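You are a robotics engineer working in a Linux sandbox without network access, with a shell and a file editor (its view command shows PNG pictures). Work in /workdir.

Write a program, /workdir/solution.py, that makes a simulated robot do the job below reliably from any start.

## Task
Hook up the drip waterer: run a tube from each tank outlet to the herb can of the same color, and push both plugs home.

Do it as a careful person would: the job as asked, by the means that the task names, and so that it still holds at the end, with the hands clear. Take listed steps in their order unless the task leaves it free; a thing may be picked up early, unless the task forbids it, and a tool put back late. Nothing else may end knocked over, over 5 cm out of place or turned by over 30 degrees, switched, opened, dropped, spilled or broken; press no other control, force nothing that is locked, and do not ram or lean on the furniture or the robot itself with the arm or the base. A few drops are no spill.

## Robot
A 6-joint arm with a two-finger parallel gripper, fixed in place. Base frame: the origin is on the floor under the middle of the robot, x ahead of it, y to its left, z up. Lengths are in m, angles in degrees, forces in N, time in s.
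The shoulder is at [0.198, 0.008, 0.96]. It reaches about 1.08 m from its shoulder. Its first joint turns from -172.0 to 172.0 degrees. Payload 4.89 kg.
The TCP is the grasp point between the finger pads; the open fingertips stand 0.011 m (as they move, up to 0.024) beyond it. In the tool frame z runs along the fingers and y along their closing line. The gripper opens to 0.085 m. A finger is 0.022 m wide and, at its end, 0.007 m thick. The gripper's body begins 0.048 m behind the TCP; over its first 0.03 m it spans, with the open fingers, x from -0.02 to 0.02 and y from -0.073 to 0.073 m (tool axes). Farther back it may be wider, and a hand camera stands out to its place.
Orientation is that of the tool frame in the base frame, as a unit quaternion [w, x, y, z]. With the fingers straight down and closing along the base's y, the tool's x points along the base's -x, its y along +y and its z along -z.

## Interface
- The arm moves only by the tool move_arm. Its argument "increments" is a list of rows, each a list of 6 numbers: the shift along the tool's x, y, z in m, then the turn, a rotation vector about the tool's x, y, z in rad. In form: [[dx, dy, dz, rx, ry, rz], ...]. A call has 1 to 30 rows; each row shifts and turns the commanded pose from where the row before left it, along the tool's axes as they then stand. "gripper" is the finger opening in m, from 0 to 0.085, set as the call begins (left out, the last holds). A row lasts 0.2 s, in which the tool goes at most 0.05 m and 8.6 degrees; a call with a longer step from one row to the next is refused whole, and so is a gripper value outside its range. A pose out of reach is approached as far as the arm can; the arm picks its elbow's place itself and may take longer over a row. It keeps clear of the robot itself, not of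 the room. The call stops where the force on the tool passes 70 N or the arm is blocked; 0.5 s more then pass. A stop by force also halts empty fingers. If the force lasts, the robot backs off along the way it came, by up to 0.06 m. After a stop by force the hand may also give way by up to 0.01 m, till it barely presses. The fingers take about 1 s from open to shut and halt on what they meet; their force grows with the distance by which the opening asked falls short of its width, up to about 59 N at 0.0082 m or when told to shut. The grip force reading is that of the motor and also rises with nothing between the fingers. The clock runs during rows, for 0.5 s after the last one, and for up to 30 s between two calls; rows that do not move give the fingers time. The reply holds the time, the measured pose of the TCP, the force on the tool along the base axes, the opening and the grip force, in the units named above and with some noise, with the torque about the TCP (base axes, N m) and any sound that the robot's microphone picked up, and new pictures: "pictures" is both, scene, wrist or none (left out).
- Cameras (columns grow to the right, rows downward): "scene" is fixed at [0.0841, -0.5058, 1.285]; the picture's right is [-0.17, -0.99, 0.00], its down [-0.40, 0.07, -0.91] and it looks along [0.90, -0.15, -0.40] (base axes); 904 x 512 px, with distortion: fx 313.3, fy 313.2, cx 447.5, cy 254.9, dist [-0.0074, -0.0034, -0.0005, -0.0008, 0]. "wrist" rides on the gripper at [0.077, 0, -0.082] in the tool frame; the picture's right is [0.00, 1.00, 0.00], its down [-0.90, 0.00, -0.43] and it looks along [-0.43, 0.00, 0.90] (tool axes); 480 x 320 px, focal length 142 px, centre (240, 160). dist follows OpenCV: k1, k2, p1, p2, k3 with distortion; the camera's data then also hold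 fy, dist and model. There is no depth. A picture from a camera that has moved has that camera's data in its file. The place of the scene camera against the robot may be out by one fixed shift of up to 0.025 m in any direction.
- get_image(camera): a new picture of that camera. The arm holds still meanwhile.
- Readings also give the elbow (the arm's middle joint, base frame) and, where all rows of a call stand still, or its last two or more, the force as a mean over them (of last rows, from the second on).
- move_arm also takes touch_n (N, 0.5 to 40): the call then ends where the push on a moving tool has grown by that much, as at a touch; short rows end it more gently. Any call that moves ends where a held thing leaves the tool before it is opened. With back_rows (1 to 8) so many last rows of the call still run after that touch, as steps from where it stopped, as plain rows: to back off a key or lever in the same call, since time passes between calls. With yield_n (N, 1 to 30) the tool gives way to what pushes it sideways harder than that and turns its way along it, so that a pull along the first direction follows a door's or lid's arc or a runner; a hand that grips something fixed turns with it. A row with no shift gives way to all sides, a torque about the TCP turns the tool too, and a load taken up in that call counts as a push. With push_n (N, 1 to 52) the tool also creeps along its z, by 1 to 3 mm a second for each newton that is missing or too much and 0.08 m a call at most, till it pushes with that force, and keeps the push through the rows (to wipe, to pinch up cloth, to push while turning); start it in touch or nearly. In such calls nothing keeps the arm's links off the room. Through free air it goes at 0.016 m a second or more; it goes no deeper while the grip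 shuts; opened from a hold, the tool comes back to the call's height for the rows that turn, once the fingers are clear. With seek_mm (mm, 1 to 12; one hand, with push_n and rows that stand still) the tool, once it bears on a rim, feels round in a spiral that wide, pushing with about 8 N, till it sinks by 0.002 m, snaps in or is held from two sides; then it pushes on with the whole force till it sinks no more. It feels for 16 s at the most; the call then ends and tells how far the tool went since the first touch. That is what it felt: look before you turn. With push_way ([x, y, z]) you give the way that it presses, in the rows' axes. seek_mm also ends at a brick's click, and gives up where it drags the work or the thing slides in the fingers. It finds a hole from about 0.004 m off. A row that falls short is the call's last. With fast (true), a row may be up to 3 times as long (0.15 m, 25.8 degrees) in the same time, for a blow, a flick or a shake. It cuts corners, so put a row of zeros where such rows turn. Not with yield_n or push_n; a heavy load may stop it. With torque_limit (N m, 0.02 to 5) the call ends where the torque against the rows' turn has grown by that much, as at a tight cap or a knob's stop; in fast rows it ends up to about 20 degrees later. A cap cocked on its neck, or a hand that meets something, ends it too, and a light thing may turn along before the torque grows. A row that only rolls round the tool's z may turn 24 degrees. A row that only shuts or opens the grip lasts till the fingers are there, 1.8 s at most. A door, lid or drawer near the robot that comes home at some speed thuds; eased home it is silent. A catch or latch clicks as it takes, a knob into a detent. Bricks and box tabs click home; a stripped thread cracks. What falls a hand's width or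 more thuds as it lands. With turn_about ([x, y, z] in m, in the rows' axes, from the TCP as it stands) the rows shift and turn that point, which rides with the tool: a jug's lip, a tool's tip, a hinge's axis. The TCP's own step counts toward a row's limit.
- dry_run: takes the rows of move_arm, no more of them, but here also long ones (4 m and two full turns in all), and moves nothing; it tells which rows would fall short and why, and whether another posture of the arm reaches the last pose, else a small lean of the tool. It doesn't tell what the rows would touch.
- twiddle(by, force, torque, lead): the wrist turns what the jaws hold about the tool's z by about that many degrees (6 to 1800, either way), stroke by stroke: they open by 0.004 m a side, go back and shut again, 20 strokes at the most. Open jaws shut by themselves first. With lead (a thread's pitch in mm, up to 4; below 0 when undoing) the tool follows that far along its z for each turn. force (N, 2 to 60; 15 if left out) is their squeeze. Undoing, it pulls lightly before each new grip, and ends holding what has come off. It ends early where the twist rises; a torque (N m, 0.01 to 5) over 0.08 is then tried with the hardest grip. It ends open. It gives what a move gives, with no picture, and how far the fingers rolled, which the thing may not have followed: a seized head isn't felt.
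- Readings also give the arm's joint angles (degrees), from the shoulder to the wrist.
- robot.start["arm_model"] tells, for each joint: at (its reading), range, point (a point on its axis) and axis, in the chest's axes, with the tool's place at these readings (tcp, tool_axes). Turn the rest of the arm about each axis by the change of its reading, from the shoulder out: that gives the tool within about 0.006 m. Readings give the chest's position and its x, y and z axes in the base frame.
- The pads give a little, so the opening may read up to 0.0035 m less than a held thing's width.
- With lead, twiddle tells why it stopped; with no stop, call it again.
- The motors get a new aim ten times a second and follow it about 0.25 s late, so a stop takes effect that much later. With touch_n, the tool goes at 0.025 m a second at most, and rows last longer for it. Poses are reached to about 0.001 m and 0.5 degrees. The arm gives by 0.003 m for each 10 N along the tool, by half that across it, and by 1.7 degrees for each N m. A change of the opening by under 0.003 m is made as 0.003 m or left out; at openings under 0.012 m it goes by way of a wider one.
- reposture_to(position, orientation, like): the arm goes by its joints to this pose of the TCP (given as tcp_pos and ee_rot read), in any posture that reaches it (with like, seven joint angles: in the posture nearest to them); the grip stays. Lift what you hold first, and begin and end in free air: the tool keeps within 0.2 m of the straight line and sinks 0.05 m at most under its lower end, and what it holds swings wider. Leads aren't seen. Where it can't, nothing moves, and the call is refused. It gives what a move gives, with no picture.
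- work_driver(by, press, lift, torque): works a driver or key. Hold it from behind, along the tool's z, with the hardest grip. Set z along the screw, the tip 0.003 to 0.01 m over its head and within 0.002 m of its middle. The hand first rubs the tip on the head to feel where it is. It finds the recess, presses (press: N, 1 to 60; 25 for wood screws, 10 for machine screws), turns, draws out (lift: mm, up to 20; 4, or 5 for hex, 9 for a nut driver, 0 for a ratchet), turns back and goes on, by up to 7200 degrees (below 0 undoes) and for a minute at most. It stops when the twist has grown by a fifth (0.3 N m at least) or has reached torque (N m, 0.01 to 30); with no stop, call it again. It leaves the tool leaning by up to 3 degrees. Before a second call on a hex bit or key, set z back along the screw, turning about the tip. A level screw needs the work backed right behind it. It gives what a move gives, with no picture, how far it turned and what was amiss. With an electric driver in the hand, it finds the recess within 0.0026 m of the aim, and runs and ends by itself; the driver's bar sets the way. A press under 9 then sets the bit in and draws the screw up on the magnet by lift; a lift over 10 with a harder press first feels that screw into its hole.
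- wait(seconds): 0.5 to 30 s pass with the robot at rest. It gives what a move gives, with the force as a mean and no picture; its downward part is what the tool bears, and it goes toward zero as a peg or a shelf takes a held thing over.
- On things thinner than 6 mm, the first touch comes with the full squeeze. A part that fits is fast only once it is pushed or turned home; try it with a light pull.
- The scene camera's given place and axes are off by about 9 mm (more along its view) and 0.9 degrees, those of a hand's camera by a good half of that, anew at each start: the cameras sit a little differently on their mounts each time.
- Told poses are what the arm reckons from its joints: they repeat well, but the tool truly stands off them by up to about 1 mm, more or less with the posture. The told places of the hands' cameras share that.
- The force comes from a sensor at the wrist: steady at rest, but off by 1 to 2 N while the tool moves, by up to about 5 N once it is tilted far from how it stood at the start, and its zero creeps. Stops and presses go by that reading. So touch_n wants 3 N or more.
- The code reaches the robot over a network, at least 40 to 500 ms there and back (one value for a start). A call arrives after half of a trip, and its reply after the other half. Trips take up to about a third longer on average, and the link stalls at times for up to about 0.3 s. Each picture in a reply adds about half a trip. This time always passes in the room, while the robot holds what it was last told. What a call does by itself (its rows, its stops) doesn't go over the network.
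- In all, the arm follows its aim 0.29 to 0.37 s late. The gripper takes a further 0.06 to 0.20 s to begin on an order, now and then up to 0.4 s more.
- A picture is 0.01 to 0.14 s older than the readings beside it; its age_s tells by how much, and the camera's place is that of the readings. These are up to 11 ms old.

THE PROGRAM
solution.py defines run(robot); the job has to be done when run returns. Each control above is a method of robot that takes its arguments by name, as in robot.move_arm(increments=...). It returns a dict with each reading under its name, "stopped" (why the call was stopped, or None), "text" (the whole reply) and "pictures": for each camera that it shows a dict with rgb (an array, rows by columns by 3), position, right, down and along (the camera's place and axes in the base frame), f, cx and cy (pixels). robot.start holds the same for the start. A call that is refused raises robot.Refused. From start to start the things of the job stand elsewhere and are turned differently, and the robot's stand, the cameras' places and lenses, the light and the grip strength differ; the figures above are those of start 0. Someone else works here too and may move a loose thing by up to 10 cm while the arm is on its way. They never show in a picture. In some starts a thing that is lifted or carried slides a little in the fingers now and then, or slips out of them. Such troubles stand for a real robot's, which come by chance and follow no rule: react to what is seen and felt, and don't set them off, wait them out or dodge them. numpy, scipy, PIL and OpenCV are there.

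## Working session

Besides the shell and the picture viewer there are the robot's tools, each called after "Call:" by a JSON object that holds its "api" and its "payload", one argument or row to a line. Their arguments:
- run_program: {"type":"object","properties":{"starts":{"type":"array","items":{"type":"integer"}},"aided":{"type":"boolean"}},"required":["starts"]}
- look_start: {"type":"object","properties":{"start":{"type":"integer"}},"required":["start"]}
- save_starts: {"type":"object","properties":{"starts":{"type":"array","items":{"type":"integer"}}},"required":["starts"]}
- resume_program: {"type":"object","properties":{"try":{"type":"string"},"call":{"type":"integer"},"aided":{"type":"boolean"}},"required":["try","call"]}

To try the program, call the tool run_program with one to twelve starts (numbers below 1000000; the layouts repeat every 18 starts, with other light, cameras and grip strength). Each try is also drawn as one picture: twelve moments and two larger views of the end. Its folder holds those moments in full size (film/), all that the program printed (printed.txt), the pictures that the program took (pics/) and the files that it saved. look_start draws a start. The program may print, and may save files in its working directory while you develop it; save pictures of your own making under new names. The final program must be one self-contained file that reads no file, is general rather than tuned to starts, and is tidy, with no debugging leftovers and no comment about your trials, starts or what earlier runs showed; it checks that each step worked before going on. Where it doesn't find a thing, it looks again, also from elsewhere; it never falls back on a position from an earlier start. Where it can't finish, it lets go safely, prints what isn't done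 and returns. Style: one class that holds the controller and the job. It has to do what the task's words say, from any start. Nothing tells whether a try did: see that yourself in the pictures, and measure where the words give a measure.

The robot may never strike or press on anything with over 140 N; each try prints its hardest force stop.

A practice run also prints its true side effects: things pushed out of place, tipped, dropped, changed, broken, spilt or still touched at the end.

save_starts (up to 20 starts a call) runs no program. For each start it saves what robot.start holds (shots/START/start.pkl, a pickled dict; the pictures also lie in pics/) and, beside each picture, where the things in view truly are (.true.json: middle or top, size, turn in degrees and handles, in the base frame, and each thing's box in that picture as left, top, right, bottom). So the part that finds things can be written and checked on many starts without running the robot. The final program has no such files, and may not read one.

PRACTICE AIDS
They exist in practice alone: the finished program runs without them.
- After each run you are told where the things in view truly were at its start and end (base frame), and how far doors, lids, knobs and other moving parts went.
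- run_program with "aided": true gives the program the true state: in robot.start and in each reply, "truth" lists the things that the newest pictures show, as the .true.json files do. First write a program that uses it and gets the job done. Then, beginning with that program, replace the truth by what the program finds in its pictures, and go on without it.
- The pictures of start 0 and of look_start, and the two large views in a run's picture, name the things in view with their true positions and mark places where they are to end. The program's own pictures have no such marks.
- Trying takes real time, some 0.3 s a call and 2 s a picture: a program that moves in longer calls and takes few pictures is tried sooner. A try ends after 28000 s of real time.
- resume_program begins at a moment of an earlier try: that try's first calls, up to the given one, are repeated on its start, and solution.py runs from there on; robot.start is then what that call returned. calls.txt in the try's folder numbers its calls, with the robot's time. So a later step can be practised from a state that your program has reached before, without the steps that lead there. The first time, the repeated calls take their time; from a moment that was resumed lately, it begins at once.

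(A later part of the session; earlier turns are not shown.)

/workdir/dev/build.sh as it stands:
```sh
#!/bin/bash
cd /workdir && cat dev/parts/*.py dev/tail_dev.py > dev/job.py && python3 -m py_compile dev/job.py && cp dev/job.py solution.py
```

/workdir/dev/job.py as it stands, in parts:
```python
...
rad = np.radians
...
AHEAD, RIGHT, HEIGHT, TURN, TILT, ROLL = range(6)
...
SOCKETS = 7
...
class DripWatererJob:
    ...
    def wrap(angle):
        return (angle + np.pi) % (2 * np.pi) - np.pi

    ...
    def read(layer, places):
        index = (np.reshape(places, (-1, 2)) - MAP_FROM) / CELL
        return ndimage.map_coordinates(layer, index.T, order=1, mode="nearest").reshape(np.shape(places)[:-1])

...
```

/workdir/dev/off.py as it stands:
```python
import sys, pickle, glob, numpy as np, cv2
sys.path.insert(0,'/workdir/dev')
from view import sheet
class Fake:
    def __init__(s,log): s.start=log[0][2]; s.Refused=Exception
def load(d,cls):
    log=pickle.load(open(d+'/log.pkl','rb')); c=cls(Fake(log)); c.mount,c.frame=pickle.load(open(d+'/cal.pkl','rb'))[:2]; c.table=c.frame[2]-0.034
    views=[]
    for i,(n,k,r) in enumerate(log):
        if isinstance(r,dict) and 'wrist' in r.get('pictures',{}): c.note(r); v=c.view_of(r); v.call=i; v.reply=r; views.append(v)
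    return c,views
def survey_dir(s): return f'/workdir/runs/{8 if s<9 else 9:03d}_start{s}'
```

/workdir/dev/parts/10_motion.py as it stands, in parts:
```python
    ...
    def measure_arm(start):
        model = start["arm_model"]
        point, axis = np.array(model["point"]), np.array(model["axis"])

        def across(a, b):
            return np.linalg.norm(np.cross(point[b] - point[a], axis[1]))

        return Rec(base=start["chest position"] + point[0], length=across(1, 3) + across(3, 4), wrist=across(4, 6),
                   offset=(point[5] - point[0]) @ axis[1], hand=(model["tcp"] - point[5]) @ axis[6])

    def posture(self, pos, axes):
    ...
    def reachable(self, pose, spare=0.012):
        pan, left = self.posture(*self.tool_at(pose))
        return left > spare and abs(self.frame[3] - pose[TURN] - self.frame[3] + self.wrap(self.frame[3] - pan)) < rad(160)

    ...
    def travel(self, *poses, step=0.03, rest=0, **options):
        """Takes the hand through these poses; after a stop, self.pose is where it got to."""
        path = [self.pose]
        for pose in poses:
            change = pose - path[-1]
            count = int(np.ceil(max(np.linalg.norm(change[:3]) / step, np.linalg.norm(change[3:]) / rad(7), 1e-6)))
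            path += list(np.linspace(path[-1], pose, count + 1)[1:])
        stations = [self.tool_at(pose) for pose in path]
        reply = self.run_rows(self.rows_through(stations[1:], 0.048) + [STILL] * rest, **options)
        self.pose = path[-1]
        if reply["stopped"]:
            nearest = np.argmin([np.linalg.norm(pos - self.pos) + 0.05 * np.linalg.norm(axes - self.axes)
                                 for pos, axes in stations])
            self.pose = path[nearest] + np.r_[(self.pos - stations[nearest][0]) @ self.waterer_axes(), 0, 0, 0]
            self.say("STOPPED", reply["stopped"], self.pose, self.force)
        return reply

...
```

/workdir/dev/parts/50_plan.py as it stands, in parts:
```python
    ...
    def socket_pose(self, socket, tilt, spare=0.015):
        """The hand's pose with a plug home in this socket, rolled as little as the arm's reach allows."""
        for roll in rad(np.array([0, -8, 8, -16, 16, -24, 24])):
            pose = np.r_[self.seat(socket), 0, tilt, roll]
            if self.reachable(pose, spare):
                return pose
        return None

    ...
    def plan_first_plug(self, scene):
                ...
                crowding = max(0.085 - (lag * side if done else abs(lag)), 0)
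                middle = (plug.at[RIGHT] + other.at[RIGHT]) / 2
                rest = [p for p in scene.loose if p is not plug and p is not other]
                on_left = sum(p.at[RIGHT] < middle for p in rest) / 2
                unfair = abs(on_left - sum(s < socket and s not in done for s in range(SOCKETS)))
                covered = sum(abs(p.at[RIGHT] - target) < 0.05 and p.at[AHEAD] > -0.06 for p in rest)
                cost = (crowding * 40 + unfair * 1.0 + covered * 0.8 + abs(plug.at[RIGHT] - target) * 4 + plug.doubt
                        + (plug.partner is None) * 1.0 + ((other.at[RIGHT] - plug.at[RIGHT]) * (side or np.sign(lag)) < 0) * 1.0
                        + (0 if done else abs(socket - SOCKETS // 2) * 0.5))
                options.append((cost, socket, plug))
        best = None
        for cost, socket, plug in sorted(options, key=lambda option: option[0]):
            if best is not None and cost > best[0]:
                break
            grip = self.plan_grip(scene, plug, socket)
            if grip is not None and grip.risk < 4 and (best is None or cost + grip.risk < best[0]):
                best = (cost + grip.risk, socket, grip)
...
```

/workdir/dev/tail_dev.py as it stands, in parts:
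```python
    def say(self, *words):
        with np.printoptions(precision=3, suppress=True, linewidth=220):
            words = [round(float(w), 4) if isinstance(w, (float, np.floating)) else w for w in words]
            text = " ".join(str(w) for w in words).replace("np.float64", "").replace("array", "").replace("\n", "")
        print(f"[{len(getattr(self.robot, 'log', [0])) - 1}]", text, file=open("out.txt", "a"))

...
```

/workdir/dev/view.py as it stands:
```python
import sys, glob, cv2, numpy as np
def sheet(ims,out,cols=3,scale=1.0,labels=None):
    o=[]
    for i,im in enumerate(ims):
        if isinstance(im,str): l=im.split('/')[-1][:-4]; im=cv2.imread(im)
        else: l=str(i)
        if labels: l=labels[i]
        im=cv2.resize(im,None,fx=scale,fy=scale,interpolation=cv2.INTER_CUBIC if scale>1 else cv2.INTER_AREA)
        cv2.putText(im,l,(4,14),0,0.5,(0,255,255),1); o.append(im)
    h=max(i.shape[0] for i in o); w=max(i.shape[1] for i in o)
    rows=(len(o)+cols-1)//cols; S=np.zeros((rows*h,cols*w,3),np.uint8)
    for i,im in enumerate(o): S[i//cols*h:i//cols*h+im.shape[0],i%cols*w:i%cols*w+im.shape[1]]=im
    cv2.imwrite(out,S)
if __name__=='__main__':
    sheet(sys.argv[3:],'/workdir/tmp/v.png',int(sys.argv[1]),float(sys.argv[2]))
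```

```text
3 plan ((1.67), 2, ([-0.027, -0.104,  0.007, -0.06 ,  0.314,  0.   ]), (0.0)) risks [0. 0. 0. 0. 0. 0. 0. 0. 0. 0. 0. 0. 0. 0.] 0.0253
  tilt [(18, 0), (18, 0), (18, 0), (18, 0), (18, 0)]
look 14 costs [35. 21. 14. 14. 12. 10.] doubt [0.  0.  0.4 0.  0.  0.4]
4 plan ((1.3), 3, ([-0.077, -0.075,  0.007, -0.461,  0.314,  0.   ]), (0.0)) risks [0.8 0.  0.  0.  0.  0.  3.4 3.3 0.  0.  0.  0.  0.  0. ] 0.026
  tilt [(18, 0), (18, 0), (18, 0), (18, 0), (18, 0)]
look 14 costs [ 9. 11.  7.  5.  9. 12.] doubt [0.  0.  0.  0.9 0.9 0. ]
5 plan ((1.7), 0, ([-0.088, -0.243,  0.007,  0.473,  0.314,  0.   ]), (0.0)) risks [0.  0.  0.  0.  0.  4.7 0.  0.  0.  0.  0.  0.  0.  0.6] 0.0263
  tilt [(18, 0), (18, 0), (18, 0), (18, 0), (18, 0)]
look 14 costs [ 6.  6.  6. 11.  6.  5.  5.] doubt [0. 0. 0. 0. 0. 0. 0.]
6 plan ((1.69), 4, ([-0.036,  0.018,  0.007,  0.229,  0.314,  0.   ]), (0.0)) risks [0.  0.  0.  0.  0.  0.  0.  0.  0.  4.2 0.  0.  0.  0. ] 0.0275
  tilt [(18, 0), (18, 0), (18, 0), (18, 0), (18, 0)]
look 14 costs [ 5. 10.  7.  6.  6. 12. 11.] doubt [0.7 0.  0.7 0.1 0.  0.1 0. ]
7 plan ((1.34), 3, ([-0.091, -0.084,  0.007, -0.419,  0.314,  0.   ]), (0.0)) risks [ 0.   0.   0.   0.   4.4  0.   0.2  0.2  0.   0.   0.   0.  13.1 10.1] 0.0251
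  tilt [(18, 0), (18, 0), (18, 0), (18, 0), (18, 0)]
look 14 costs [10.  5.  5. 11. 13.  5.  5.] doubt [0.  0.3 0.3 0.  0.  0.  0. ]
8 plan ((1.62), 1, ([-0.103, -0.162,  0.007,  0.209,  0.314,  0.   ]), (0.0)) risks [0.  0.  0.  0.  0.  0.  0.  0.  0.  0.  0.5 2.7 0.3 0. ] 0.0252
  tilt [(18, 0), (18, 0), (18, 0), (18, 0), (18, 0)]
look 14 costs [22. 11.  6.  6.  9. 13.] doubt [0. 0. 0. 0. 0. 0.]
9 plan ((1.3), 1, ([-0.073, -0.172,  0.007,  0.314,  0.314,  0.   ]), (0.0)) risks [0. 0. 0. 0. 0. 0. 0. 0. 0. 0. 0. 0. 0. 0.] 0.0254
  tilt [(18, 0), (18, 0), (18, 0), (18, 0), (18, 0)]
look 14 costs [ 5.  6. 12. 11.  5.  5.  6.] doubt [0.5 0.2 0.  0.  0.5 0.  0. ]
10 plan ((1.33), 1, ([-0.095, -0.169,  0.007, -0.105,  0.314,  0.   ]), (0.0)) risks [0. 0. 0. 0. 0. 0. 0. 0. 0. 0. 0. 0. 0. 0.] 0.0249
  tilt [(18, 0), (18, 0), (18, 0), (18, 0), (18, 0)]
look 14 costs [ 7.  5.  9.  5. 10. 10. 11.] doubt [0. 0. 0. 0. 0. 0. 0.]
11 plan ((1.85), 2, ([-0.058, -0.077,  0.007,  0.   ,  0.314,  0.   ]), (0.0)) risks [0. 0. 0. 0. 0. 0. 0. 0. 0. 0. 0. 0. 0. 0.] 0.0259
  tilt [(18, 0), (18, 0), (18, 0), (18, 0), (18, 0)]
look 14 costs [12. 13. 15. 12. 11.] doubt [0.8 0.8 0.  0.  0.2]
12 plan ((2.2), 3, ([-0.065,  0.06 ,  0.007, -0.109,  0.314,  0.   ]), (0.0)) risks [ 0.2  0.   5.8  0.   5.6  5.8  0.5  0.5  0.   0.  10.5  9.7  0.3  2.2] 0.0353
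  tilt [(18, 0), (18, 0), (18, 0), (18, 0), (18, 0)]
look 14 costs [ 6.  9. 10.  6. 10. 34.] doubt [0. 0. 0. 0. 0. 0.]
13 plan ((1.25), 3, ([-0.031, -0.063,  0.007, -0.039,  0.314,  0.   ]), (0.0)) risks [0.  4.2 0.  0.  0.  0.  0.  0.  5.  0.  0.8 0.  0.  0. ] 0.0249
  tilt [(18, 0), (18, 0), (18, 0), (18, 0), (18, 0)]
look 14 costs [ 8.  6.  6. 12. 25. 24.] doubt [0.  0.  0.  0.  0.8 0.8]
14 plan ((1.37), 5, ([-0.077,  0.22 ,  0.007, -0.085,  0.314,  0.   ]), (0.0)) risks [0.  0.  6.8 7.6 0.  0.  0.  0.  0.  0.  0.  0.  2.2 0.3] 0.0263
  tilt [(18, 0), (18, 0), (18, 0), (18, 0), (18, 0)]
look 14 costs [ 7. 11. 14.  6. 11. 10.] doubt [0. 0. 0. 0. 0. 0.]
15 plan ((1.72), 3, ([-0.025, -0.003,  0.007, -0.05 ,  0.314,  0.   ]), (0.0)) risks [0.  0.  2.4 0.  0.  0.  0.  0.  0.  0.  0.  0.  0.3 0.3] 0.0314
  tilt [(18, 0), (18, 0), (18, 0), (18, 0), (18, 0)]
look 14 costs [ 6.  7. 10.  8.  7. 18.] doubt [0. 0. 0. 0. 0. 0.]
16 plan ((1.37), 3, ([-0.061, -0.088,  0.007,  0.41 ,  0.314,  0.   ]), (0.0)) risks [ 0.   0.   0.   3.1  0.   0.   9.  11.7  0.   0.   0.   0.   0.   0. ] 0.032
  tilt [(18, 0), (18, 0), (18, 0), (18, 0), (18, 0)]
look 14 costs [ 8.  7.  7.  6.  6.  8. 38.] doubt [0.3 0.  0.  0.  0.3 0.  0.1]
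17 plan ((1.22), 5, ([-0.101,  0.182,  0.007,  0.005,  0.314,  0.   ]), (0.0)) risks [0.  0.  0.  0.  4.1 9.1 6.9 9.7 0.  0.  0.  0.  0.  0. ] 0.0278
  tilt [(18, 0), (18, 0), (18, 0), (18, 0), (18, 0)]
      1 [0] colours {0: 9, 1: 7, 2: 11, 3: 8, 4: 13, 5: 10, 6: 12} [[0.015 0.1
      1 [0] colours {0: 9, 1: 7, 2: 11, 3: 8, 4: 13, 5: 10, 6: 12} [[0.017 0.0
      1 [0] colours {0: 9, 1: 7, 2: 11, 3: 8, 4: 13, 5: 10, 6: 12} [[0.028 0.2
      1 [0] colours {0: 9, 1: 7, 2: 11, 3: 8, 4: 13, 5: 10, 6: 12} [[0.028 0.3
      1 [0] colours {0: 9, 1: 7, 2: 11, 3: 8, 4: 13, 5: 10, 6: 12} [[0.034 0.0
      1 [0] colours {0: 9, 1: 7, 2: 11, 3: 8, 4: 13, 5: 10, 6: 12} [[0.04  0.1
      1 [0] colours {0: 9, 1: 7, 2: 11, 3: 8, 4: 13, 5: 10, 6: 12} [[0.043 0.0
      1 [0] colours {0: 9, 1: 7, 2: 11, 3: 8, 4: 13, 5: 10, 6: 12} [[0.046 0.1
      1 [0] colours {0: 9, 1: 7, 2: 11, 3: 8, 4: 13, 5: 10, 6: 12} [[0.058 0.1
      2 [0] colours {0: 9, 1: 7, 2: 11, 3: 8, 4: 13, 5: 10, 6: 12} [[0.064 0.1
      1 [0] colours {0: 9, 1: 7, 2: 11, 3: 8, 4: 13, 5: 10, 6: 12} [[0.072 0.1
      1 [0] colours {0: 9, 1: 7, 2: 11, 3: 8, 4: 13, 5: 10, 6: 12} [[0.075 0.1
      1 [0] colours {0: 9, 1: 7, 2: 11, 3: 8, 4: 13, 5: 10, 6: 12} [[0.083 0.1
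      1 [0] colours {0: 9, 1: 7, 2: 11, 3: 8, 4: 13, 5: 10, 6: 12} [[0.103 0.0
      1 [0] colours {0: 9, 1: 7, 2: 11, 3: 8, 4: 13, 5: 10, 6: 12} [[0.109 0.1
      1 [0] colours {0: 9, 1: 7, 2: 11, 3: 8, 4: 13, 5: 10, 6: 12} [[0.112 0.0
      1 [0] colours {0: 9, 1: 7, 2: 11, 3: 8, 4: 13, 5: 10, 6: 12} [[0.317 0.1
```

```bash
cd /workdir && python3 - <<'E'
import re
p='dev/parts/10_motion.py'; s=open(p).read()
s=s.replace("""length=across(1, 3) + across(3, 4), wrist=across(4, 6),
                   offset=(point[5] - point[0]) @ axis[1], hand=(model["tcp"] - point[5]) @ axis[6])""","""length=across(1, 3) + across(3, 4),
                   offset=(point[5] - point[0]) @ axis[1], wrist=abs((point[6] - point[5]) @ axis[5]),
                   hand=(model["tcp"] - point[5]) @ axis[6])""")
s=s.replace("abs(self.frame[3] - pose[TURN] - self.frame[3] + self.wrap(self.frame[3] - pan)) < rad(160)","abs(self.wrap(self.frame[3] - pan) - pose[TURN]) < rad(160)")
open(p,'w').write(s)
p='dev/parts/50_plan.py'; s=open(p).read()
s=s.replace("abs(socket - SOCKETS // 2) * 0.5)","(socket - SOCKETS // 2) ** 2 * 0.6)")
open(p,'w').write(s)
E
dev/build.sh && python3 - <<'E'
import sys,time,os; sys.path.insert(0,'/workdir/dev')
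from off import *
from job import *
for s in (13,14,7,0):
    c,V=load(survey_dir(s),DripWatererJob)
    print(s,[next(((t,int(round(np.degrees(c.socket_pose(k,rad(t))[5])))) for t in (18,24,30,35) if c.socket_pose(k,rad(t)) is not None),None) for k in range(14)])
print(c.arm)
E
```

```text
13 [(18, 0), (18, 0), (18, 0), (18, 0), (18, 0), (18, 0), (18, 0), (18, 0), (18, 0), (18, 0), (18, 0), (18, 0), (18, 0), (18, -8)]
14 [(18, 0), (18, 0), (18, 0), (18, 0), (18, 0), (18, 0), (18, 0), (18, 0), (18, 0), (18, 0), (18, 0), (18, 0), (18, 0), (18, 0)]
7 [(18, 0), (18, 0), (18, 0), (18, 0), (18, 0), (18, 0), (18, 0), (18, 0), (18, 0), (18, 0), (18, 0), (18, 0), (18, 0), (18, 0)]
0 [(18, 0), (18, 0), (18, 0), (18, 0), (18, 0), (18, 0), (18, 0), (18, 0), (18, 0), (18, 0), (18, 0), (18, 0), (18, 0), (18, 0)]
namespace(base=array([5.990e-02, 2.000e-04, 9.599e-01]), length=np.float64(0.8170993259607121), offset=np.float64(0.13402191000000002), wrist=np.float64(0.09998843999999994), hand=np.float64(0.24198943000000003))
```

Call:
{"api": "run_program", "payload": {
  "starts": [3,6,9,10,11,13],
  "aided": true
}}

```text
start 3: the program ran to its end; ended at 720 s after 297 calls; force stops 0; side effects: none; picture: runs/010_start3/film.png
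truly, at the start (base frame, m): drip tube middle [0.572, -0.274, 0.743]; tube plug middle [0.642, -0.356, 0.747], turned -150.0 degrees; tube plug middle [0.607, -0.376, 0.747], turned -150.0 degrees; drip tube middle [0.47, -0.283, 0.743]; tube plug middle [0.53, -0.372, 0.747], turned -156.0 degrees; tube plug middle [0.493, -0.388, 0.747], turned -157.0 degrees; drip tube middle [0.425, -0.414, 0.743]; tube plug middle [0.52, -0.464, 0.747], turned -128.0 degrees; tube plug middle [0.495, -0.496, 0.747], turned -128.0 degrees; drip tube middle [0.359, -0.457, 0.743]; tube plug middle [0.436, -0.532, 0.747], turned -145.0 degrees; tube plug middle [0.403, -0.555, 0.747], turned -145.0 degrees; drip tube middle [0.29, -0.493, 0.743]; tube plug middle [0.338, -0.588, 0.747], turned -164.0 degrees; tube plug middle [0.3, -0.599, 0.747], turned -164.0 degrees; drip tube middle [0.164, -0.605, 0.743]
truly, at the end (base frame, m): drip tube middle [0.493, -0.485, 0.842]; tube plug middle [0.551, -0.609, 0.898], turned -135.0 degrees; tube plug middle [0.57, -0.448, 0.774], turned -134.0 degrees; drip tube middle [0.556, -0.434, 0.838]; tube plug middle [0.641, -0.518, 0.898], turned -135.0 degrees; tube plug middle [0.525, -0.493, 0.774], turned -135.0 degrees; drip tube middle [0.416, -0.593, 0.829]; tube plug middle [0.46, -0.699, 0.898], turned -136.0 degrees; tube plug middle [0.48, -0.538, 0.774], turned -134.0 degrees; drip tube middle [0.474, -0.497, 0.83]; tube plug middle [0.596, -0.564, 0.898], turned -135.0 degrees; tube plug middle [0.435, -0.583, 0.774], turned -135.0 degrees; drip tube middle [0.323, -0.668, 0.843]; tube plug middle [0.298, -0.718, 0.774], turned -135.0 degrees; tube plug middle [0.415, -0.744, 0.898], turned -135.0 degrees; drip tube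 middle [0.308, -0.689, 0.835]
filled [0, 1, 2, 3, 4, 5, 6, 7, 8, 9, 10, 11, 12, 13]

start 6: the program ran to its end; ended at 591 s after 256 calls; force stops 0; side effects: none; picture: runs/010_start6/film.png
truly, at the start (base frame, m): drip tube middle [0.69, -0.241, 0.743]; tube plug middle [0.783, -0.295, 0.747], turned -131.0 degrees; tube plug middle [0.757, -0.325, 0.747], turned -131.0 degrees; drip tube middle [0.557, -0.264, 0.743]; tube plug middle [0.625, -0.347, 0.747], turned -151.0 degrees; tube plug middle [0.59, -0.366, 0.747], turned -151.0 degrees; drip tube middle [0.497, -0.344, 0.743]; tube plug middle [0.577, -0.415, 0.747], turned -142.0 degrees; tube plug middle [0.546, -0.439, 0.747], turned -142.0 degrees; drip tube middle [0.436, -0.405, 0.743]; tube plug middle [0.508, -0.484, 0.747], turned -149.0 degrees; tube plug middle [0.474, -0.505, 0.747], turned -149.0 degrees; drip tube middle [0.325, -0.416, 0.743]; tube plug middle [0.386, -0.504, 0.747], turned -156.0 degrees; tube plug middle [0.349, -0.52, 0.747], turned -156.0 degrees; drip tube middle [0.304, -0.515, 0.743]
truly, at the end (base frame, m): drip tube middle [0.629, -0.365, 0.839]; tube plug middle [0.712, -0.447, 0.898], turned -135.0 degrees; tube plug middle [0.596, -0.422, 0.774], turned -135.0 degrees; drip tube middle [0.474, -0.505, 0.841]; tube plug middle [0.531, -0.628, 0.898], turned -135.0 degrees; tube plug middle [0.551, -0.467, 0.774], turned -135.0 degrees; drip tube middle [0.569, -0.431, 0.828]; tube plug middle [0.666, -0.492, 0.898], turned -135.0 degrees; tube plug middle [0.506, -0.512, 0.774], turned -135.0 degrees; drip tube middle [0.397, -0.611, 0.834]; tube plug middle [0.46, -0.558, 0.774], turned -134.0 degrees; drip tube middle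 [0.572, -0.419, 0.836]; tube plug middle [0.622, -0.538, 0.898], turned -136.0 degrees; tube plug middle [0.641, -0.377, 0.774], turned -135.0 degrees; drip tube middle [0.449, -0.528, 0.845]; tube plug middle [0.577, -0.583, 0.898], turned -135.0 degrees
filled [0, 1, 2, 3, 4, 5, 6, 7, 8, 9, 10, 11, 12, 13]

start 9: the program ran to its end; ended at 600 s after 257 calls; force stops 0; side effects: none; picture: runs/010_start9/film.png
truly, at the start (base frame, m): drip tube middle [0.032, 0.841, 0.743]; tube plug middle [0.134, 0.874, 0.747], turned -83.0 degrees; tube plug middle [0.139, 0.834, 0.747], turned -83.0 degrees; drip tube middle [0.102, 0.694, 0.743]; tube plug middle [0.186, 0.76, 0.747], turned -63.0 degrees; tube plug middle [0.205, 0.725, 0.747], turned -63.0 degrees; drip tube middle [0.148, 0.628, 0.743]; tube plug middle [0.237, 0.688, 0.747], turned -67.0 degrees; tube plug middle [0.253, 0.651, 0.747], turned -67.0 degrees; drip tube middle [0.256, 0.568, 0.743]; tube plug middle [0.325, 0.65, 0.747], turned -51.0 degrees; tube plug middle [0.351, 0.62, 0.747], turned -51.0 degrees; drip tube middle [0.311, 0.478, 0.743]; tube plug middle [0.385, 0.556, 0.747], turned -54.0 degrees; tube plug middle [0.409, 0.523, 0.747], turned -54.0 degrees; drip tube middle [0.421, 0.417, 0.743]
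truly, at the end (base frame, m): drip tube middle [0.223, 0.77, 0.839]; tube plug middle [0.306, 0.853, 0.898], turned -45.0 degrees; tube plug middle [0.28, 0.737, 0.774], turned -45.0 degrees; drip tube middle [0.364, 0.615, 0.842]; tube plug middle [0.487, 0.672, 0.898], turned -45.0 degrees; tube plug middle [0.326, 0.692, 0.774], turned -44.0 degrees; drip tube middle [0.29, 0.71, 0.831]; tube plug middle [0.351, 0.808, 0.898], turned -45.0 degrees; tube plug middle [0.371, 0.647, 0.774], turned -45.0 degrees; drip tube middle [0.467, 0.539, 0.834]; tube plug middle [0.578, 0.582, 0.898], turned -46.0 degrees; tube plug middle [0.417, 0.601, 0.774], turned -44.0 degrees; drip tube middle [0.277, 0.713, 0.837]; tube plug middle [0.396, 0.762, 0.898], turned -46.0 degrees; tube plug middle [0.236, 0.783, 0.774], turned -45.0 degrees; drip tube middle [0.392, 0.601, 0.837]
filled [0, 1, 2, 3, 4, 5, 6, 7, 8, 9, 10, 11, 12, 13]

start 10: the program ran to its end; ended at 911 s after 409 calls; force stops 0; side effects: none; picture: runs/010_start10/film.png
truly, at the start (base frame, m): drip tube middle [0.535, 0.448, 0.743]; tube plug middle [0.636, 0.483, 0.747], turned -81.0 degrees; tube plug middle [0.642, 0.444, 0.747], turned -81.0 degrees; drip tube middle [0.528, 0.373, 0.743]; tube plug middle [0.631, 0.404, 0.747], turned -84.0 degrees; tube plug middle [0.635, 0.364, 0.747], turned -84.0 degrees; drip tube middle [0.547, 0.264, 0.744]; tube plug middle [0.638, 0.323, 0.748], turned -68.0 degrees; tube plug middle [0.654, 0.281, 0.748], turned -68.0 degrees; drip tube middle [0.588, 0.254, 0.745]; tube plug middle [0.696, 0.232, 0.747], turned -113.0 degrees; tube plug middle [0.668, 0.18, 0.747], turned -122.0 degrees; drip tube middle [0.556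, 0.169, 0.743]; tube plug middle [0.654, 0.126, 0.747], turned -125.0 degrees; tube plug middle [0.631, 0.093, 0.747], turned -125.0 degrees; drip tube middle [0.527, -0.015, 0.743]
truly, at the end (base frame, m): drip tube middle [0.693, 0.178, 0.84]; tube plug middle [0.82, 0.131, 0.898], turned -90.0 degrees; tube plug middle [0.72, 0.259, 0.774], turned -90.0 degrees; drip tube middle [0.708, 0.297, 0.831]; tube plug middle [0.82, 0.323, 0.898], turned -90.0 degrees; tube plug middle [0.72, 0.195, 0.774], turned -91.0 degrees; drip tube middle [0.465, 0.357, 0.743]; tube plug middle [0.557, 0.407, 0.749], turned 125.0 degrees; tube plug middle [0.563, 0.387, 0.748], turned 98.0 degrees; drip tube middle [0.712, 0.047, 0.833]; tube plug middle [0.82, 0.003, 0.898], turned -90.0 degrees; tube plug middle [0.72, 0.131, 0.774], turned -89.0 degrees; drip tube middle [0.7, 0.362, 0.852]; tube plug middle [0.82, 0.387, 0.898], turned -90.0 degrees; tube plug middle [0.72, 0.323, 0.774], turned -90.0 degrees; drip tube middle [0.702, 0.147, 0.839]
filled [1, 2, 3, 4, 5, 6, 7, 8, 10, 11, 12, 13]

start 11: the program ran to its end; ended at 703 s after 288 calls; force stops 0; side effects: none; picture: runs/010_start11/film.png
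truly, at the start (base frame, m): drip tube middle [0.659, 0.286, 0.743]; tube plug middle [0.743, 0.353, 0.747], turned -62.0 degrees; tube plug middle [0.762, 0.317, 0.747], turned -62.0 degrees; drip tube middle [0.583, 0.174, 0.743]; tube plug middle [0.687, 0.201, 0.747], turned -86.0 degrees; tube plug middle [0.69, 0.162, 0.747], turned -86.0 degrees; drip tube middle [0.566, 0.093, 0.743]; tube plug middle [0.672, 0.112, 0.747], turned -91.0 degrees; tube plug middle [0.671, 0.072, 0.747], turned -91.0 degrees; drip tube middle [0.597, -0.029, 0.743]; tube plug middle [0.701, 0.0, 0.747], turned -85.0 degrees; tube plug middle [0.704, -0.04, 0.747], turned -85.0 degrees; drip tube middle [0.565, -0.095, 0.743]; tube plug middle [0.671, -0.084, 0.747], turned -94.0 degrees; tube plug middle [0.668, -0.124, 0.747], turned -94.0 degrees; drip tube middle [0.574, -0.179, 0.743]
truly, at the end (base frame, m): drip tube middle [0.692, 0.105, 0.841]; tube plug middle [0.819, 0.059, 0.898], turned -90.0 degrees; tube plug middle [0.72, 0.187, 0.774], turned -90.0 degrees; drip tube middle [0.701, 0.186, 0.839]; tube plug middle [0.819, 0.187, 0.898], turned -90.0 degrees; tube plug middle [0.72, 0.123, 0.774], turned -90.0 degrees; drip tube middle [0.715, -0.024, 0.832]; tube plug middle [0.819, -0.069, 0.898], turned -91.0 degrees; tube plug middle [0.72, 0.059, 0.774], turned -89.0 degrees; drip tube middle [0.69, 0.076, 0.843]; tube plug middle [0.72, -0.005, 0.774], turned -90.0 degrees; tube plug middle [0.82, 0.123, 0.898], turned -90.0 degrees; drip tube middle [0.718, -0.172, 0.821]; tube plug middle [0.72, -0.069, 0.774], turned -89.0 degrees; tube plug middle [0.82, -0.197, 0.898], turned -90.0 degrees; drip tube middle [0.691, -0.052, 0.842]
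filled [0, 1, 2, 3, 4, 5, 6, 7, 8, 9, 10, 11, 12, 13]

start 13: the program ran to its end; ended at 632 s after 255 calls; force stops 0; side effects: none; picture: runs/010_start13/film.png
truly, at the start (base frame, m): drip tube middle [0.142, 0.361, 0.743]; tube plug middle [0.094, 0.457, 0.747], turned 16.0 degrees; tube plug middle [0.132, 0.468, 0.747], turned 16.0 degrees; drip tube middle [0.144, 0.492, 0.743]; tube plug middle [0.073, 0.576, 0.747], turned 13.0 degrees; tube plug middle [0.112, 0.585, 0.747], turned 13.0 degrees; drip tube middle [0.237, 0.578, 0.743]; tube plug middle [0.145, 0.634, 0.747], turned 48.0 degrees; tube plug middle [0.172, 0.664, 0.747], turned 48.0 degrees; drip tube middle [0.34, 0.582, 0.743]; tube plug middle [0.26, 0.654, 0.747], turned 38.0 degrees; tube plug middle [0.292, 0.678, 0.747], turned 38.0 degrees; drip tube middle [0.438, 0.68, 0.743]; tube plug middle [0.334, 0.706, 0.747], turned 66.0 degrees; tube plug middle [0.35, 0.742, 0.747], turned 66.0 degrees; drip tube middle [0.355, 0.71, 0.744]
truly, at the end (base frame, m): drip tube middle [0.077, 0.577, 0.839]; tube plug middle [0.111, 0.634, 0.774], turned 45.0 degrees; drip tube middle [0.227, 0.734, 0.825]; tube plug middle [0.157, 0.68, 0.774], turned 46.0 degrees; drip tube middle [0.139, 0.644, 0.833]; tube plug middle [0.04, 0.705, 0.898], turned 45.0 degrees; tube plug middle [0.202, 0.724, 0.774], turned 45.0 degrees; drip tube middle [0.137, 0.632, 0.836]; tube plug middle [0.066, 0.589, 0.774], turned 45.0 degrees; drip tube middle [0.313, 0.809, 0.842]; tube plug middle [0.338, 0.86, 0.774], turned 45.0 degrees; drip tube middle [0.33, 0.838, 0.829]; tube plug middle [0.247, 0.77, 0.774], turned 46.0 degrees; drip tube middle [0.237, 0.742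, 0.814]; tube plug middle [0.292, 0.815, 0.774], turned 45.0 degrees; seed cup middle [0.665, 0.94, 0.763], turned 45.0 degrees
filled [0, 1, 2, 3, 4, 5, 6, 7, 8, 9, 10, 11, 12, 13]
```

```bash
cd /workdir
mkdir -p keep && cp solution.py keep/v1.py; for s in 3 6 9 10 11 13; do echo == $s; grep -E "FAILED|STOPPED|drag|risk|Trace|again \[\]" runs/010_start$s/out.txt | cut -c1-170 | head -24; done; sed -n 1,26p runs/010_start3/out.txt | cut -c1-200
```

```text
== 3
[137]  risk None
[137] drag [-0.03  -0.067] 1 ((1.0422139058987636), 9, ([-0.084, -0.05 ,  0.007, -0.32 ,  0.07 ,  0.   ]))
[152] STOPPED stopped in row 4: the force on the tool changed by as much as was asked; the commanded pose now lies on the row's line, as far along as the tool got [-0.063
[162] STOPPED stopped in row 5: the force on the tool changed by as much as was asked; the commanded pose now lies on the row's line, as far along as the tool got [-0.063
[169]  risk 5.3969
[169] drag [-0.065 -0.068] 1 ((0.9574203337899113), 5, ([-0.093, -0.04 ,  0.007, -0.675,  0.07 ,  0.   ]))
== 6
== 9
== 10
[190] drag [-0.036  0.062] -1 ((0.604761360106262), 7, ([-0.081,  0.067,  0.007, -0.09 ,  0.07 ,  0.   ]))
[237] drag [-0.119 -0.138] -1 ((1.7359423079473362), 6, ([-0.162, -0.123,  0.007, -0.325,  0.07 ,  0.   ]))
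[249] drag [-0.169 -0.192] -1 ((2.9695646888311926), 5, ([-0.21 , -0.189,  0.007, -0.069,  0.07 ,  0.   ]))
[252] STOPPED stopped in row 5: the force on the tool changed by as much as was asked; the commanded pose now lies on the row's line, as far along as the tool got [-0.21 
[259] drag [-0.169 -0.192] -1 ((5.762876541533135), 5, ([-0.21 , -0.189,  0.007, -0.066,  0.07 ,  0.   ]))
[262] STOPPED stopped in row 5: the force on the tool changed by as much as was asked; the commanded pose now lies on the row's line, as far along as the tool got [-0.21 
[269] drag [-0.168 -0.192] -1 ((6.290264553865794), 9, ([-0.226, -0.188,  0.007, -0.073,  0.07 ,  0.   ]))
[272] STOPPED stopped in row 5: the force on the tool changed by as much as was asked; the commanded pose now lies on the row's line, as far along as the tool got [-0.226
[279] drag [-0.169 -0.192] -1 ((8.349774939529544), 5, ([-0.21 , -0.189,  0.007, -0.071,  0.07 ,  0.   ]))
[282] STOPPED stopped in row 5: the force on the tool changed by as much as was asked; the commanded pose now lies on the row's line, as far along as the tool got [-0.211
[289] drag [-0.168 -0.192] -1 ((8.78747157437144), 9, ([-0.226, -0.187,  0.007, -0.074,  0.07 ,  0.   ]))
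[292] STOPPED stopped in row 5: the force on the tool changed by as much as was asked; the commanded pose now lies on the row's line, as far along as the tool got [-0.227
[299] drag [-0.168 -0.192] -1 ((10.586589376618303), 5, ([-0.21 , -0.189,  0.007, -0.079,  0.07 ,  0.   ]))
[302] STOPPED stopped in row 5: the force on the tool changed by as much as was asked; the commanded pose now lies on the row's line, as far along as the tool got [-0.21 
[309] drag [-0.168 -0.192] -1 ((10.998243303782626), 9, ([-0.226, -0.187,  0.007, -0.079,  0.07 ,  0.   ]))
[312] STOPPED stopped in row 5: the force on the tool changed by as much as was asked; the commanded pose now lies on the row's line, as far along as the tool got [-0.226
[319] drag [-0.169 -0.192] -1 ((14.153546514206697), 5, ([-0.21 , -0.19 ,  0.007, -0.06 ,  0.07 ,  0.   ]))
[322] STOPPED stopped in row 5: the force on the tool changed by as much as was asked; the commanded pose now lies on the row's line, as far along as the tool got [-0.21 
[329] drag [-0.168 -0.192] -1 ((13.430043586549196), 9, ([-0.226, -0.188,  0.007, -0.074,  0.07 ,  0.   ]))
[332] STOPPED stopped in row 5: the force on the tool changed by as much as was asked; the commanded pose now lies on the row's line, as far along as the tool got [-0.227
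[339] drag [-0.168 -0.192] -1 ((16.43490981508011), 5, ([-0.21 , -0.19 ,  0.007, -0.068,  0.07 ,  0.   ]))
[342] STOPPED stopped in row 5: the force on the tool changed by as much as was asked; the commanded pose now lies on the row's line, as far along as the tool got [-0.21 
[349] drag [-0.168 -0.192] -1 ((16.035277597494797), 9, ([-0.226, -0.187,  0.007, -0.081,  0.07 ,  0.   ]))
[352] STOPPED stopped in row 5: the force on the tool changed by as much as was asked; the commanded pose now lies on the row's line, as far along as the tool got [-0.225
== 11
[136]  risk 7.3671
[136] drag [-0.034  0.064] 1 ((0.6764161829605504), 6, ([-0.079,  0.05 ,  0.007,  0.227,  0.07 ,  0.   ]))
[181]  risk 5.7908
[181] drag [-0.067  0.14 ] 1 ((0.6694487599632643), 5, ([-0.104,  0.119,  0.007,  0.512,  0.07 ,  0.   ]))
[193]  risk 5.0
[193] drag [-0.131  0.199] 1 ((1.69115256191282), 14, ([-0.16 ,  0.127,  0.007,  1.14 ,  0.07 ,  0.   ]))
== 13
[3] row 7.0 [ 0.445 -0.589  0.771] -44.8452 7
[11] adjust [10, 10, 6, 5, 11, 12, 4, 3, 5] 0.1529 [-4.351  0.844 -1.518 -1.324 -2.32   1.375] [ 0.441 -0.589  0.774 -0.786  0.064  0.1    0.124]
[11] colours {0: 9, 1: 7, 2: 11, 3: 8, 4: 13, 5: 10, 6: 12} [[0.122 0.198 0.02  0.189 0.012 0.032 0.192] [1.709 2.457 1.036 0.762 6.065 1.717 1.202]]
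[17] look 14 costs [ 6.  6. 12.  6. 13.  6. 11.] doubt [0. 0. 0. 0. 0. 0. 0.]
[17] START 2 1.7417
[17] pick [-0.027 -0.103] [-1.635 18.     0.   ] 0.03 0.0
[18]  again [(([ 0.001, -0.002]), (-3.7381090049735732), (1.4288625511055164))]
[21]  gap 0.0148 [-0.45  0.25  0.26]
[24]  before 2 0.0148 [-0.78 -0.14  0.06] [ 0.682  0.06  -0.05 ]
[25]   push 18.1435 -0.6093 [-18.144   2.439   3.48 ] None 0.0148
[26]   push 19.9184 3.2093 [-19.918   2.475   3.19 ] snap 0.0148
[34] look 13 costs [14.  6. 12.  5. 12.  6. 11.] doubt [0. 0. 0. 0. 0. 0. 0.]
[34] FINISH 2 [-0.038 -0.148] 0.0012
[34] pick [-0.038 -0.148] [-21.266  18.      0.   ] 0.03 0.0
[35]  again [(([ 0.002, -0.002]), (0.9057668564707266), (1.4405926053974314))]
[38]  gap 0.0148 [ 0.32 -0.04  0.71]
[41]  before 11 0.0148 [-0.3  -0.01 -0.23] [-0.025  0.22  -0.053]
[42]   push 22.2743 -1.081 [-22.274  -1.393   1.3  ] None 0.0148
[43]   push 27.9314 1.3939 [-27.931  -1.886   1.94 ] None 0.0148
[44]   push 33.235 3.5152 [-33.235  -2.761   2.68 ] snap 0.0148
[52] look 12 costs [ 5. 12.  6.  6. 12. 11.] doubt [0.9 0.  0.9 0.  0.  0. ]
[52] START 1 0.2069
[52] pick [-0.107 -0.18 ] [21.599 18.     0.   ] 0.03 0.0
[53]  again [(([0.002, 0.001]), (1.013032027829515), (1.5196981924198136))]
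[56]  gap 0.0148 [-0.57  0.48  0.38]
[59]  before 1 0.0148 [-0.5  -0.23  0.79] [ 0.19  -0.101  0.45 ]
```

View /workdir/runs/010_start3/film.png

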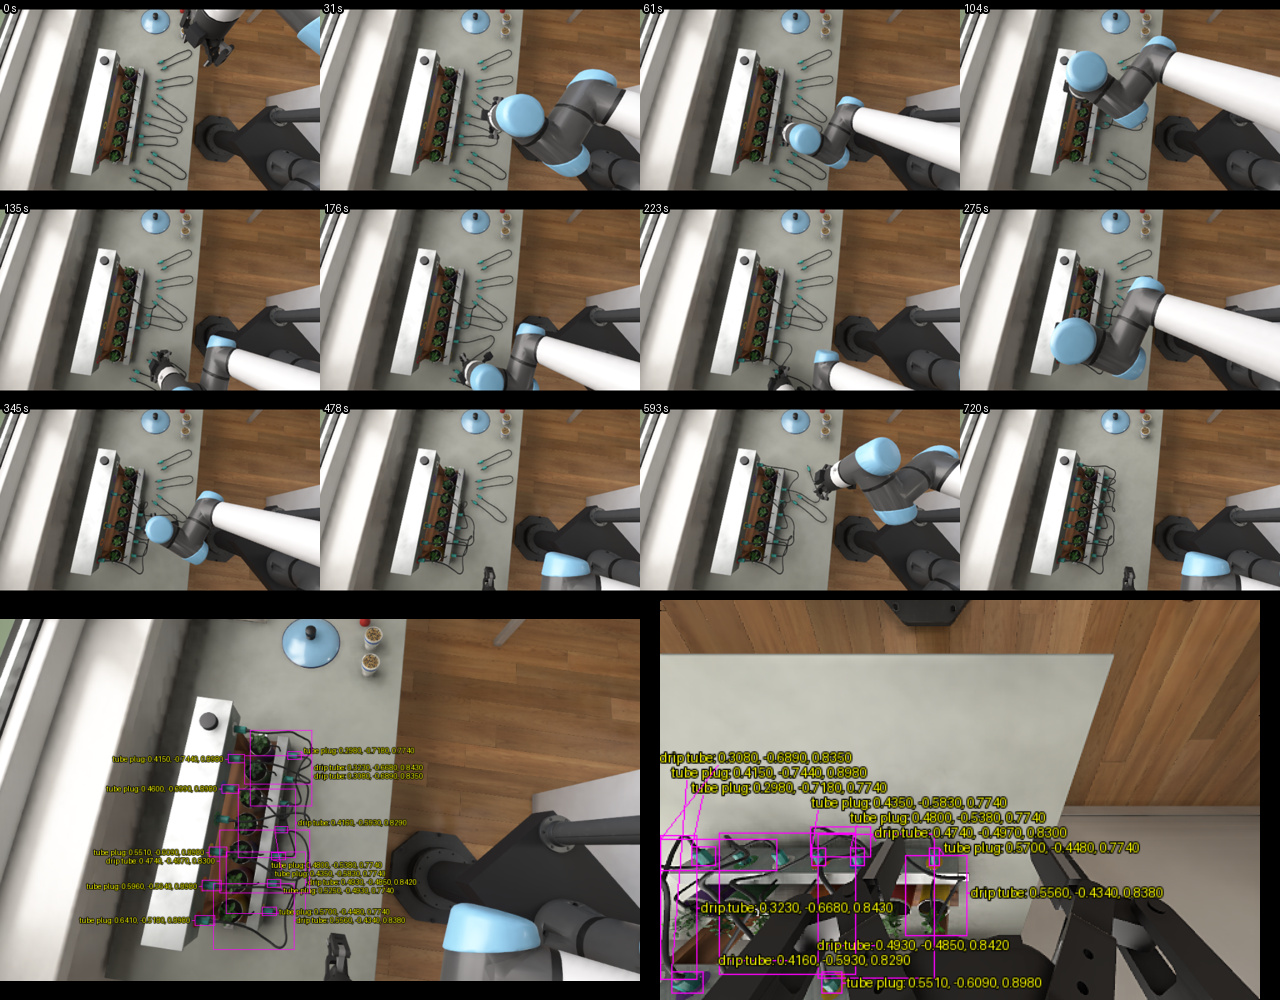

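```bash
cd /workdir && python3 dev/view.py 4 0.75 $(ls runs/010_start10/map_*.png | head -20) && grep -E "START|FINISH|drag|pick|STOPPED" runs/010_start10/out.txt | cut -c1-120 | head -42
```

```text
[17] START 4 1.9397
[17] pick [-0.061  0.015] [30. 18.  0.] 0.03 0.0
[34] FINISH 4 [-0.022 -0.057] 0.3036
[34] pick [-0.022 -0.057] [-17.79  24.     0.  ] 0.03 0.663
[52] START 5 1.5953
[52] pick [-0.109  0.159] [-18.  18.   0.] 0.03 0.0
[68] FINISH 5 [-0.067  0.227] 0.0606
[68] pick [-0.067  0.227] [36. 18.  0.] 0.03 0.0
[86] START 6 0.3421
[86] pick [-0.076  0.277] [ 6. 18.  0.] 0.03 0.0
[103] FINISH 6 [-0.113  0.315] 0.0009
[103] pick [-0.113  0.315] [60. 18.  0.] 0.03 0.0
[121] START 3 2.6772
[121] pick [-0.095 -0.169] [-6. 18.  0.] 0.03 0.0
[139] FINISH 3 [-0.154 -0.187] 0.0023
[139] pick [-0.154 -0.187] [-68.147  18.      0.   ] 0.03 0.0
[156] START 2 2.7378
[156] pick [-0.088 -0.248] [-7.478 18.     0.   ] 0.03 0.0
[173] FINISH 2 [-0.151 -0.227] 0.0007
[173] pick [-0.151 -0.227] [-78.  18.   0.] 0.03 0.0
[190] drag [-0.036  0.062] -1 ((0.604761360106262), 7, ([-0.081,  0.067,  0.007, -0.09 ,  0.07 ,  0.   ]))
[202] START 1 10.1264
[202] pick [-0.066  0.104] [ 2.039 18.     0.   ] 0.03 0.0
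[220] FINISH 1 [-0.14  -0.006] 0.045
[220] pick [-0.14  -0.006] [96. 18.  0.] 0.03 0.0
[237] drag [-0.119 -0.138] -1 ((1.7359423079473362), 6, ([-0.162, -0.123,  0.007, -0.325,  0.07 ,  0.   ]))
[249] drag [-0.169 -0.192] -1 ((2.9695646888311926), 5, ([-0.21 , -0.189,  0.007, -0.069,  0.07 ,  0.   ]))
[252] STOPPED stopped in row 5: the force on the tool changed by as much as was asked; the commanded pose now lies on th
[259] drag [-0.169 -0.192] -1 ((5.762876541533135), 5, ([-0.21 , -0.189,  0.007, -0.066,  0.07 ,  0.   ]))
[262] STOPPED stopped in row 5: the force on the tool changed by as much as was asked; the commanded pose now lies on th
[269] drag [-0.168 -0.192] -1 ((6.290264553865794), 9, ([-0.226, -0.188,  0.007, -0.073,  0.07 ,  0.   ]))
[272] STOPPED stopped in row 5: the force on the tool changed by as much as was asked; the commanded pose now lies on th
[279] drag [-0.169 -0.192] -1 ((8.349774939529544), 5, ([-0.21 , -0.189,  0.007, -0.071,  0.07 ,  0.   ]))
[282] STOPPED stopped in row 5: the force on the tool changed by as much as was asked; the commanded pose now lies on th
[289] drag [-0.168 -0.192] -1 ((8.78747157437144), 9, ([-0.226, -0.187,  0.007, -0.074,  0.07 ,  0.   ]))
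[292] STOPPED stopped in row 5: the force on the tool changed by as much as was asked; the commanded pose now lies on th
[299] drag [-0.168 -0.192] -1 ((10.586589376618303), 5, ([-0.21 , -0.189,  0.007, -0.079,  0.07 ,  0.   ]))
[302] STOPPED stopped in row 5: the force on the tool changed by as much as was asked; the commanded pose now lies on th
[309] drag [-0.168 -0.192] -1 ((10.998243303782626), 9, ([-0.226, -0.187,  0.007, -0.079,  0.07 ,  0.   ]))
[312] STOPPED stopped in row 5: the force on the tool changed by as much as was asked; the commanded pose now lies on th
[319] drag [-0.169 -0.192] -1 ((14.153546514206697), 5, ([-0.21 , -0.19 ,  0.007, -0.06 ,  0.07 ,  0.   ]))
[322] STOPPED stopped in row 5: the force on the tool changed by as much as was asked; the commanded pose now lies on th
```

View /workdir/tmp/v.png

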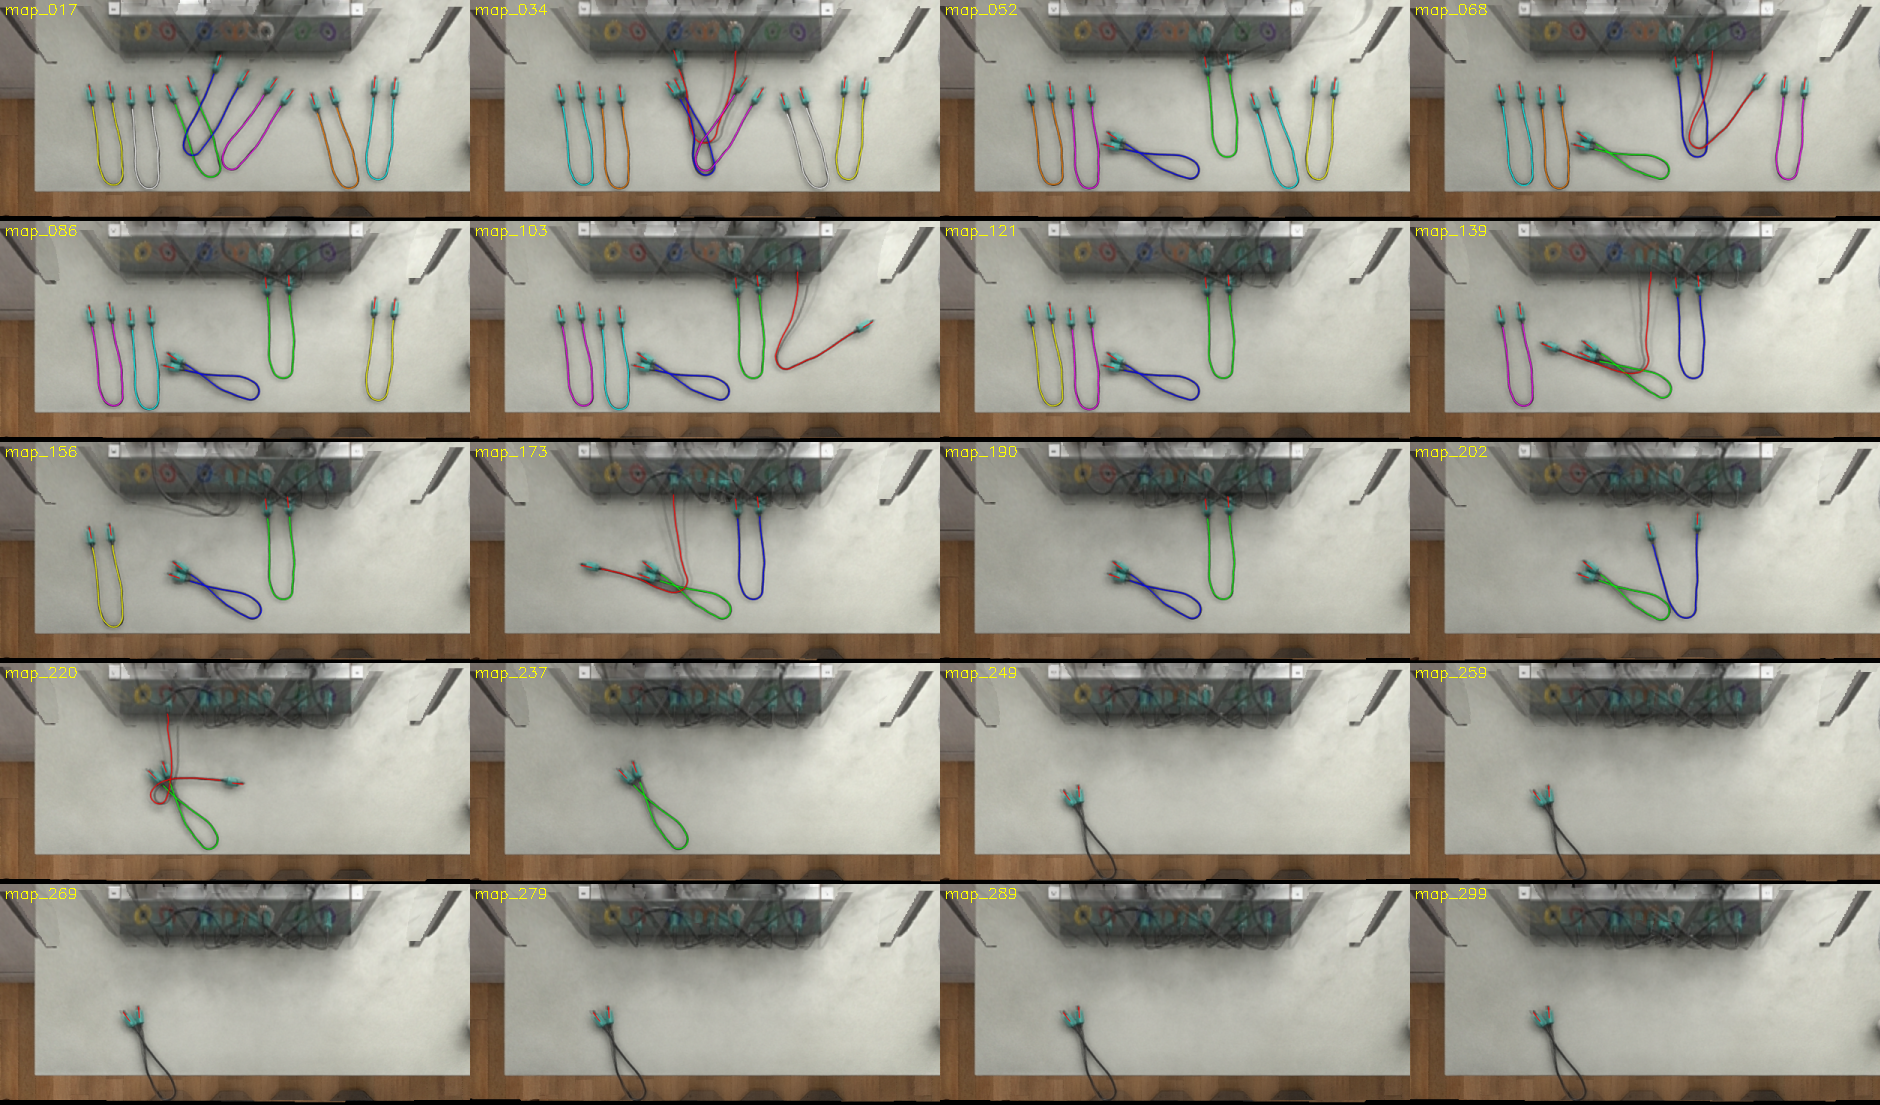

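```bash
cd /workdir && python3 - <<'E'
p='dev/parts/10_motion.py'; s=open(p).read()
s=s.replace('self.say("STOPPED", reply["stopped"], self.pose, self.force)','self.say("STOPPED", self.pose, self.force, reply["stopped"][:60])')
open(p,'w').write(s)
E
dev/build.sh
```

```text
(no output)
```

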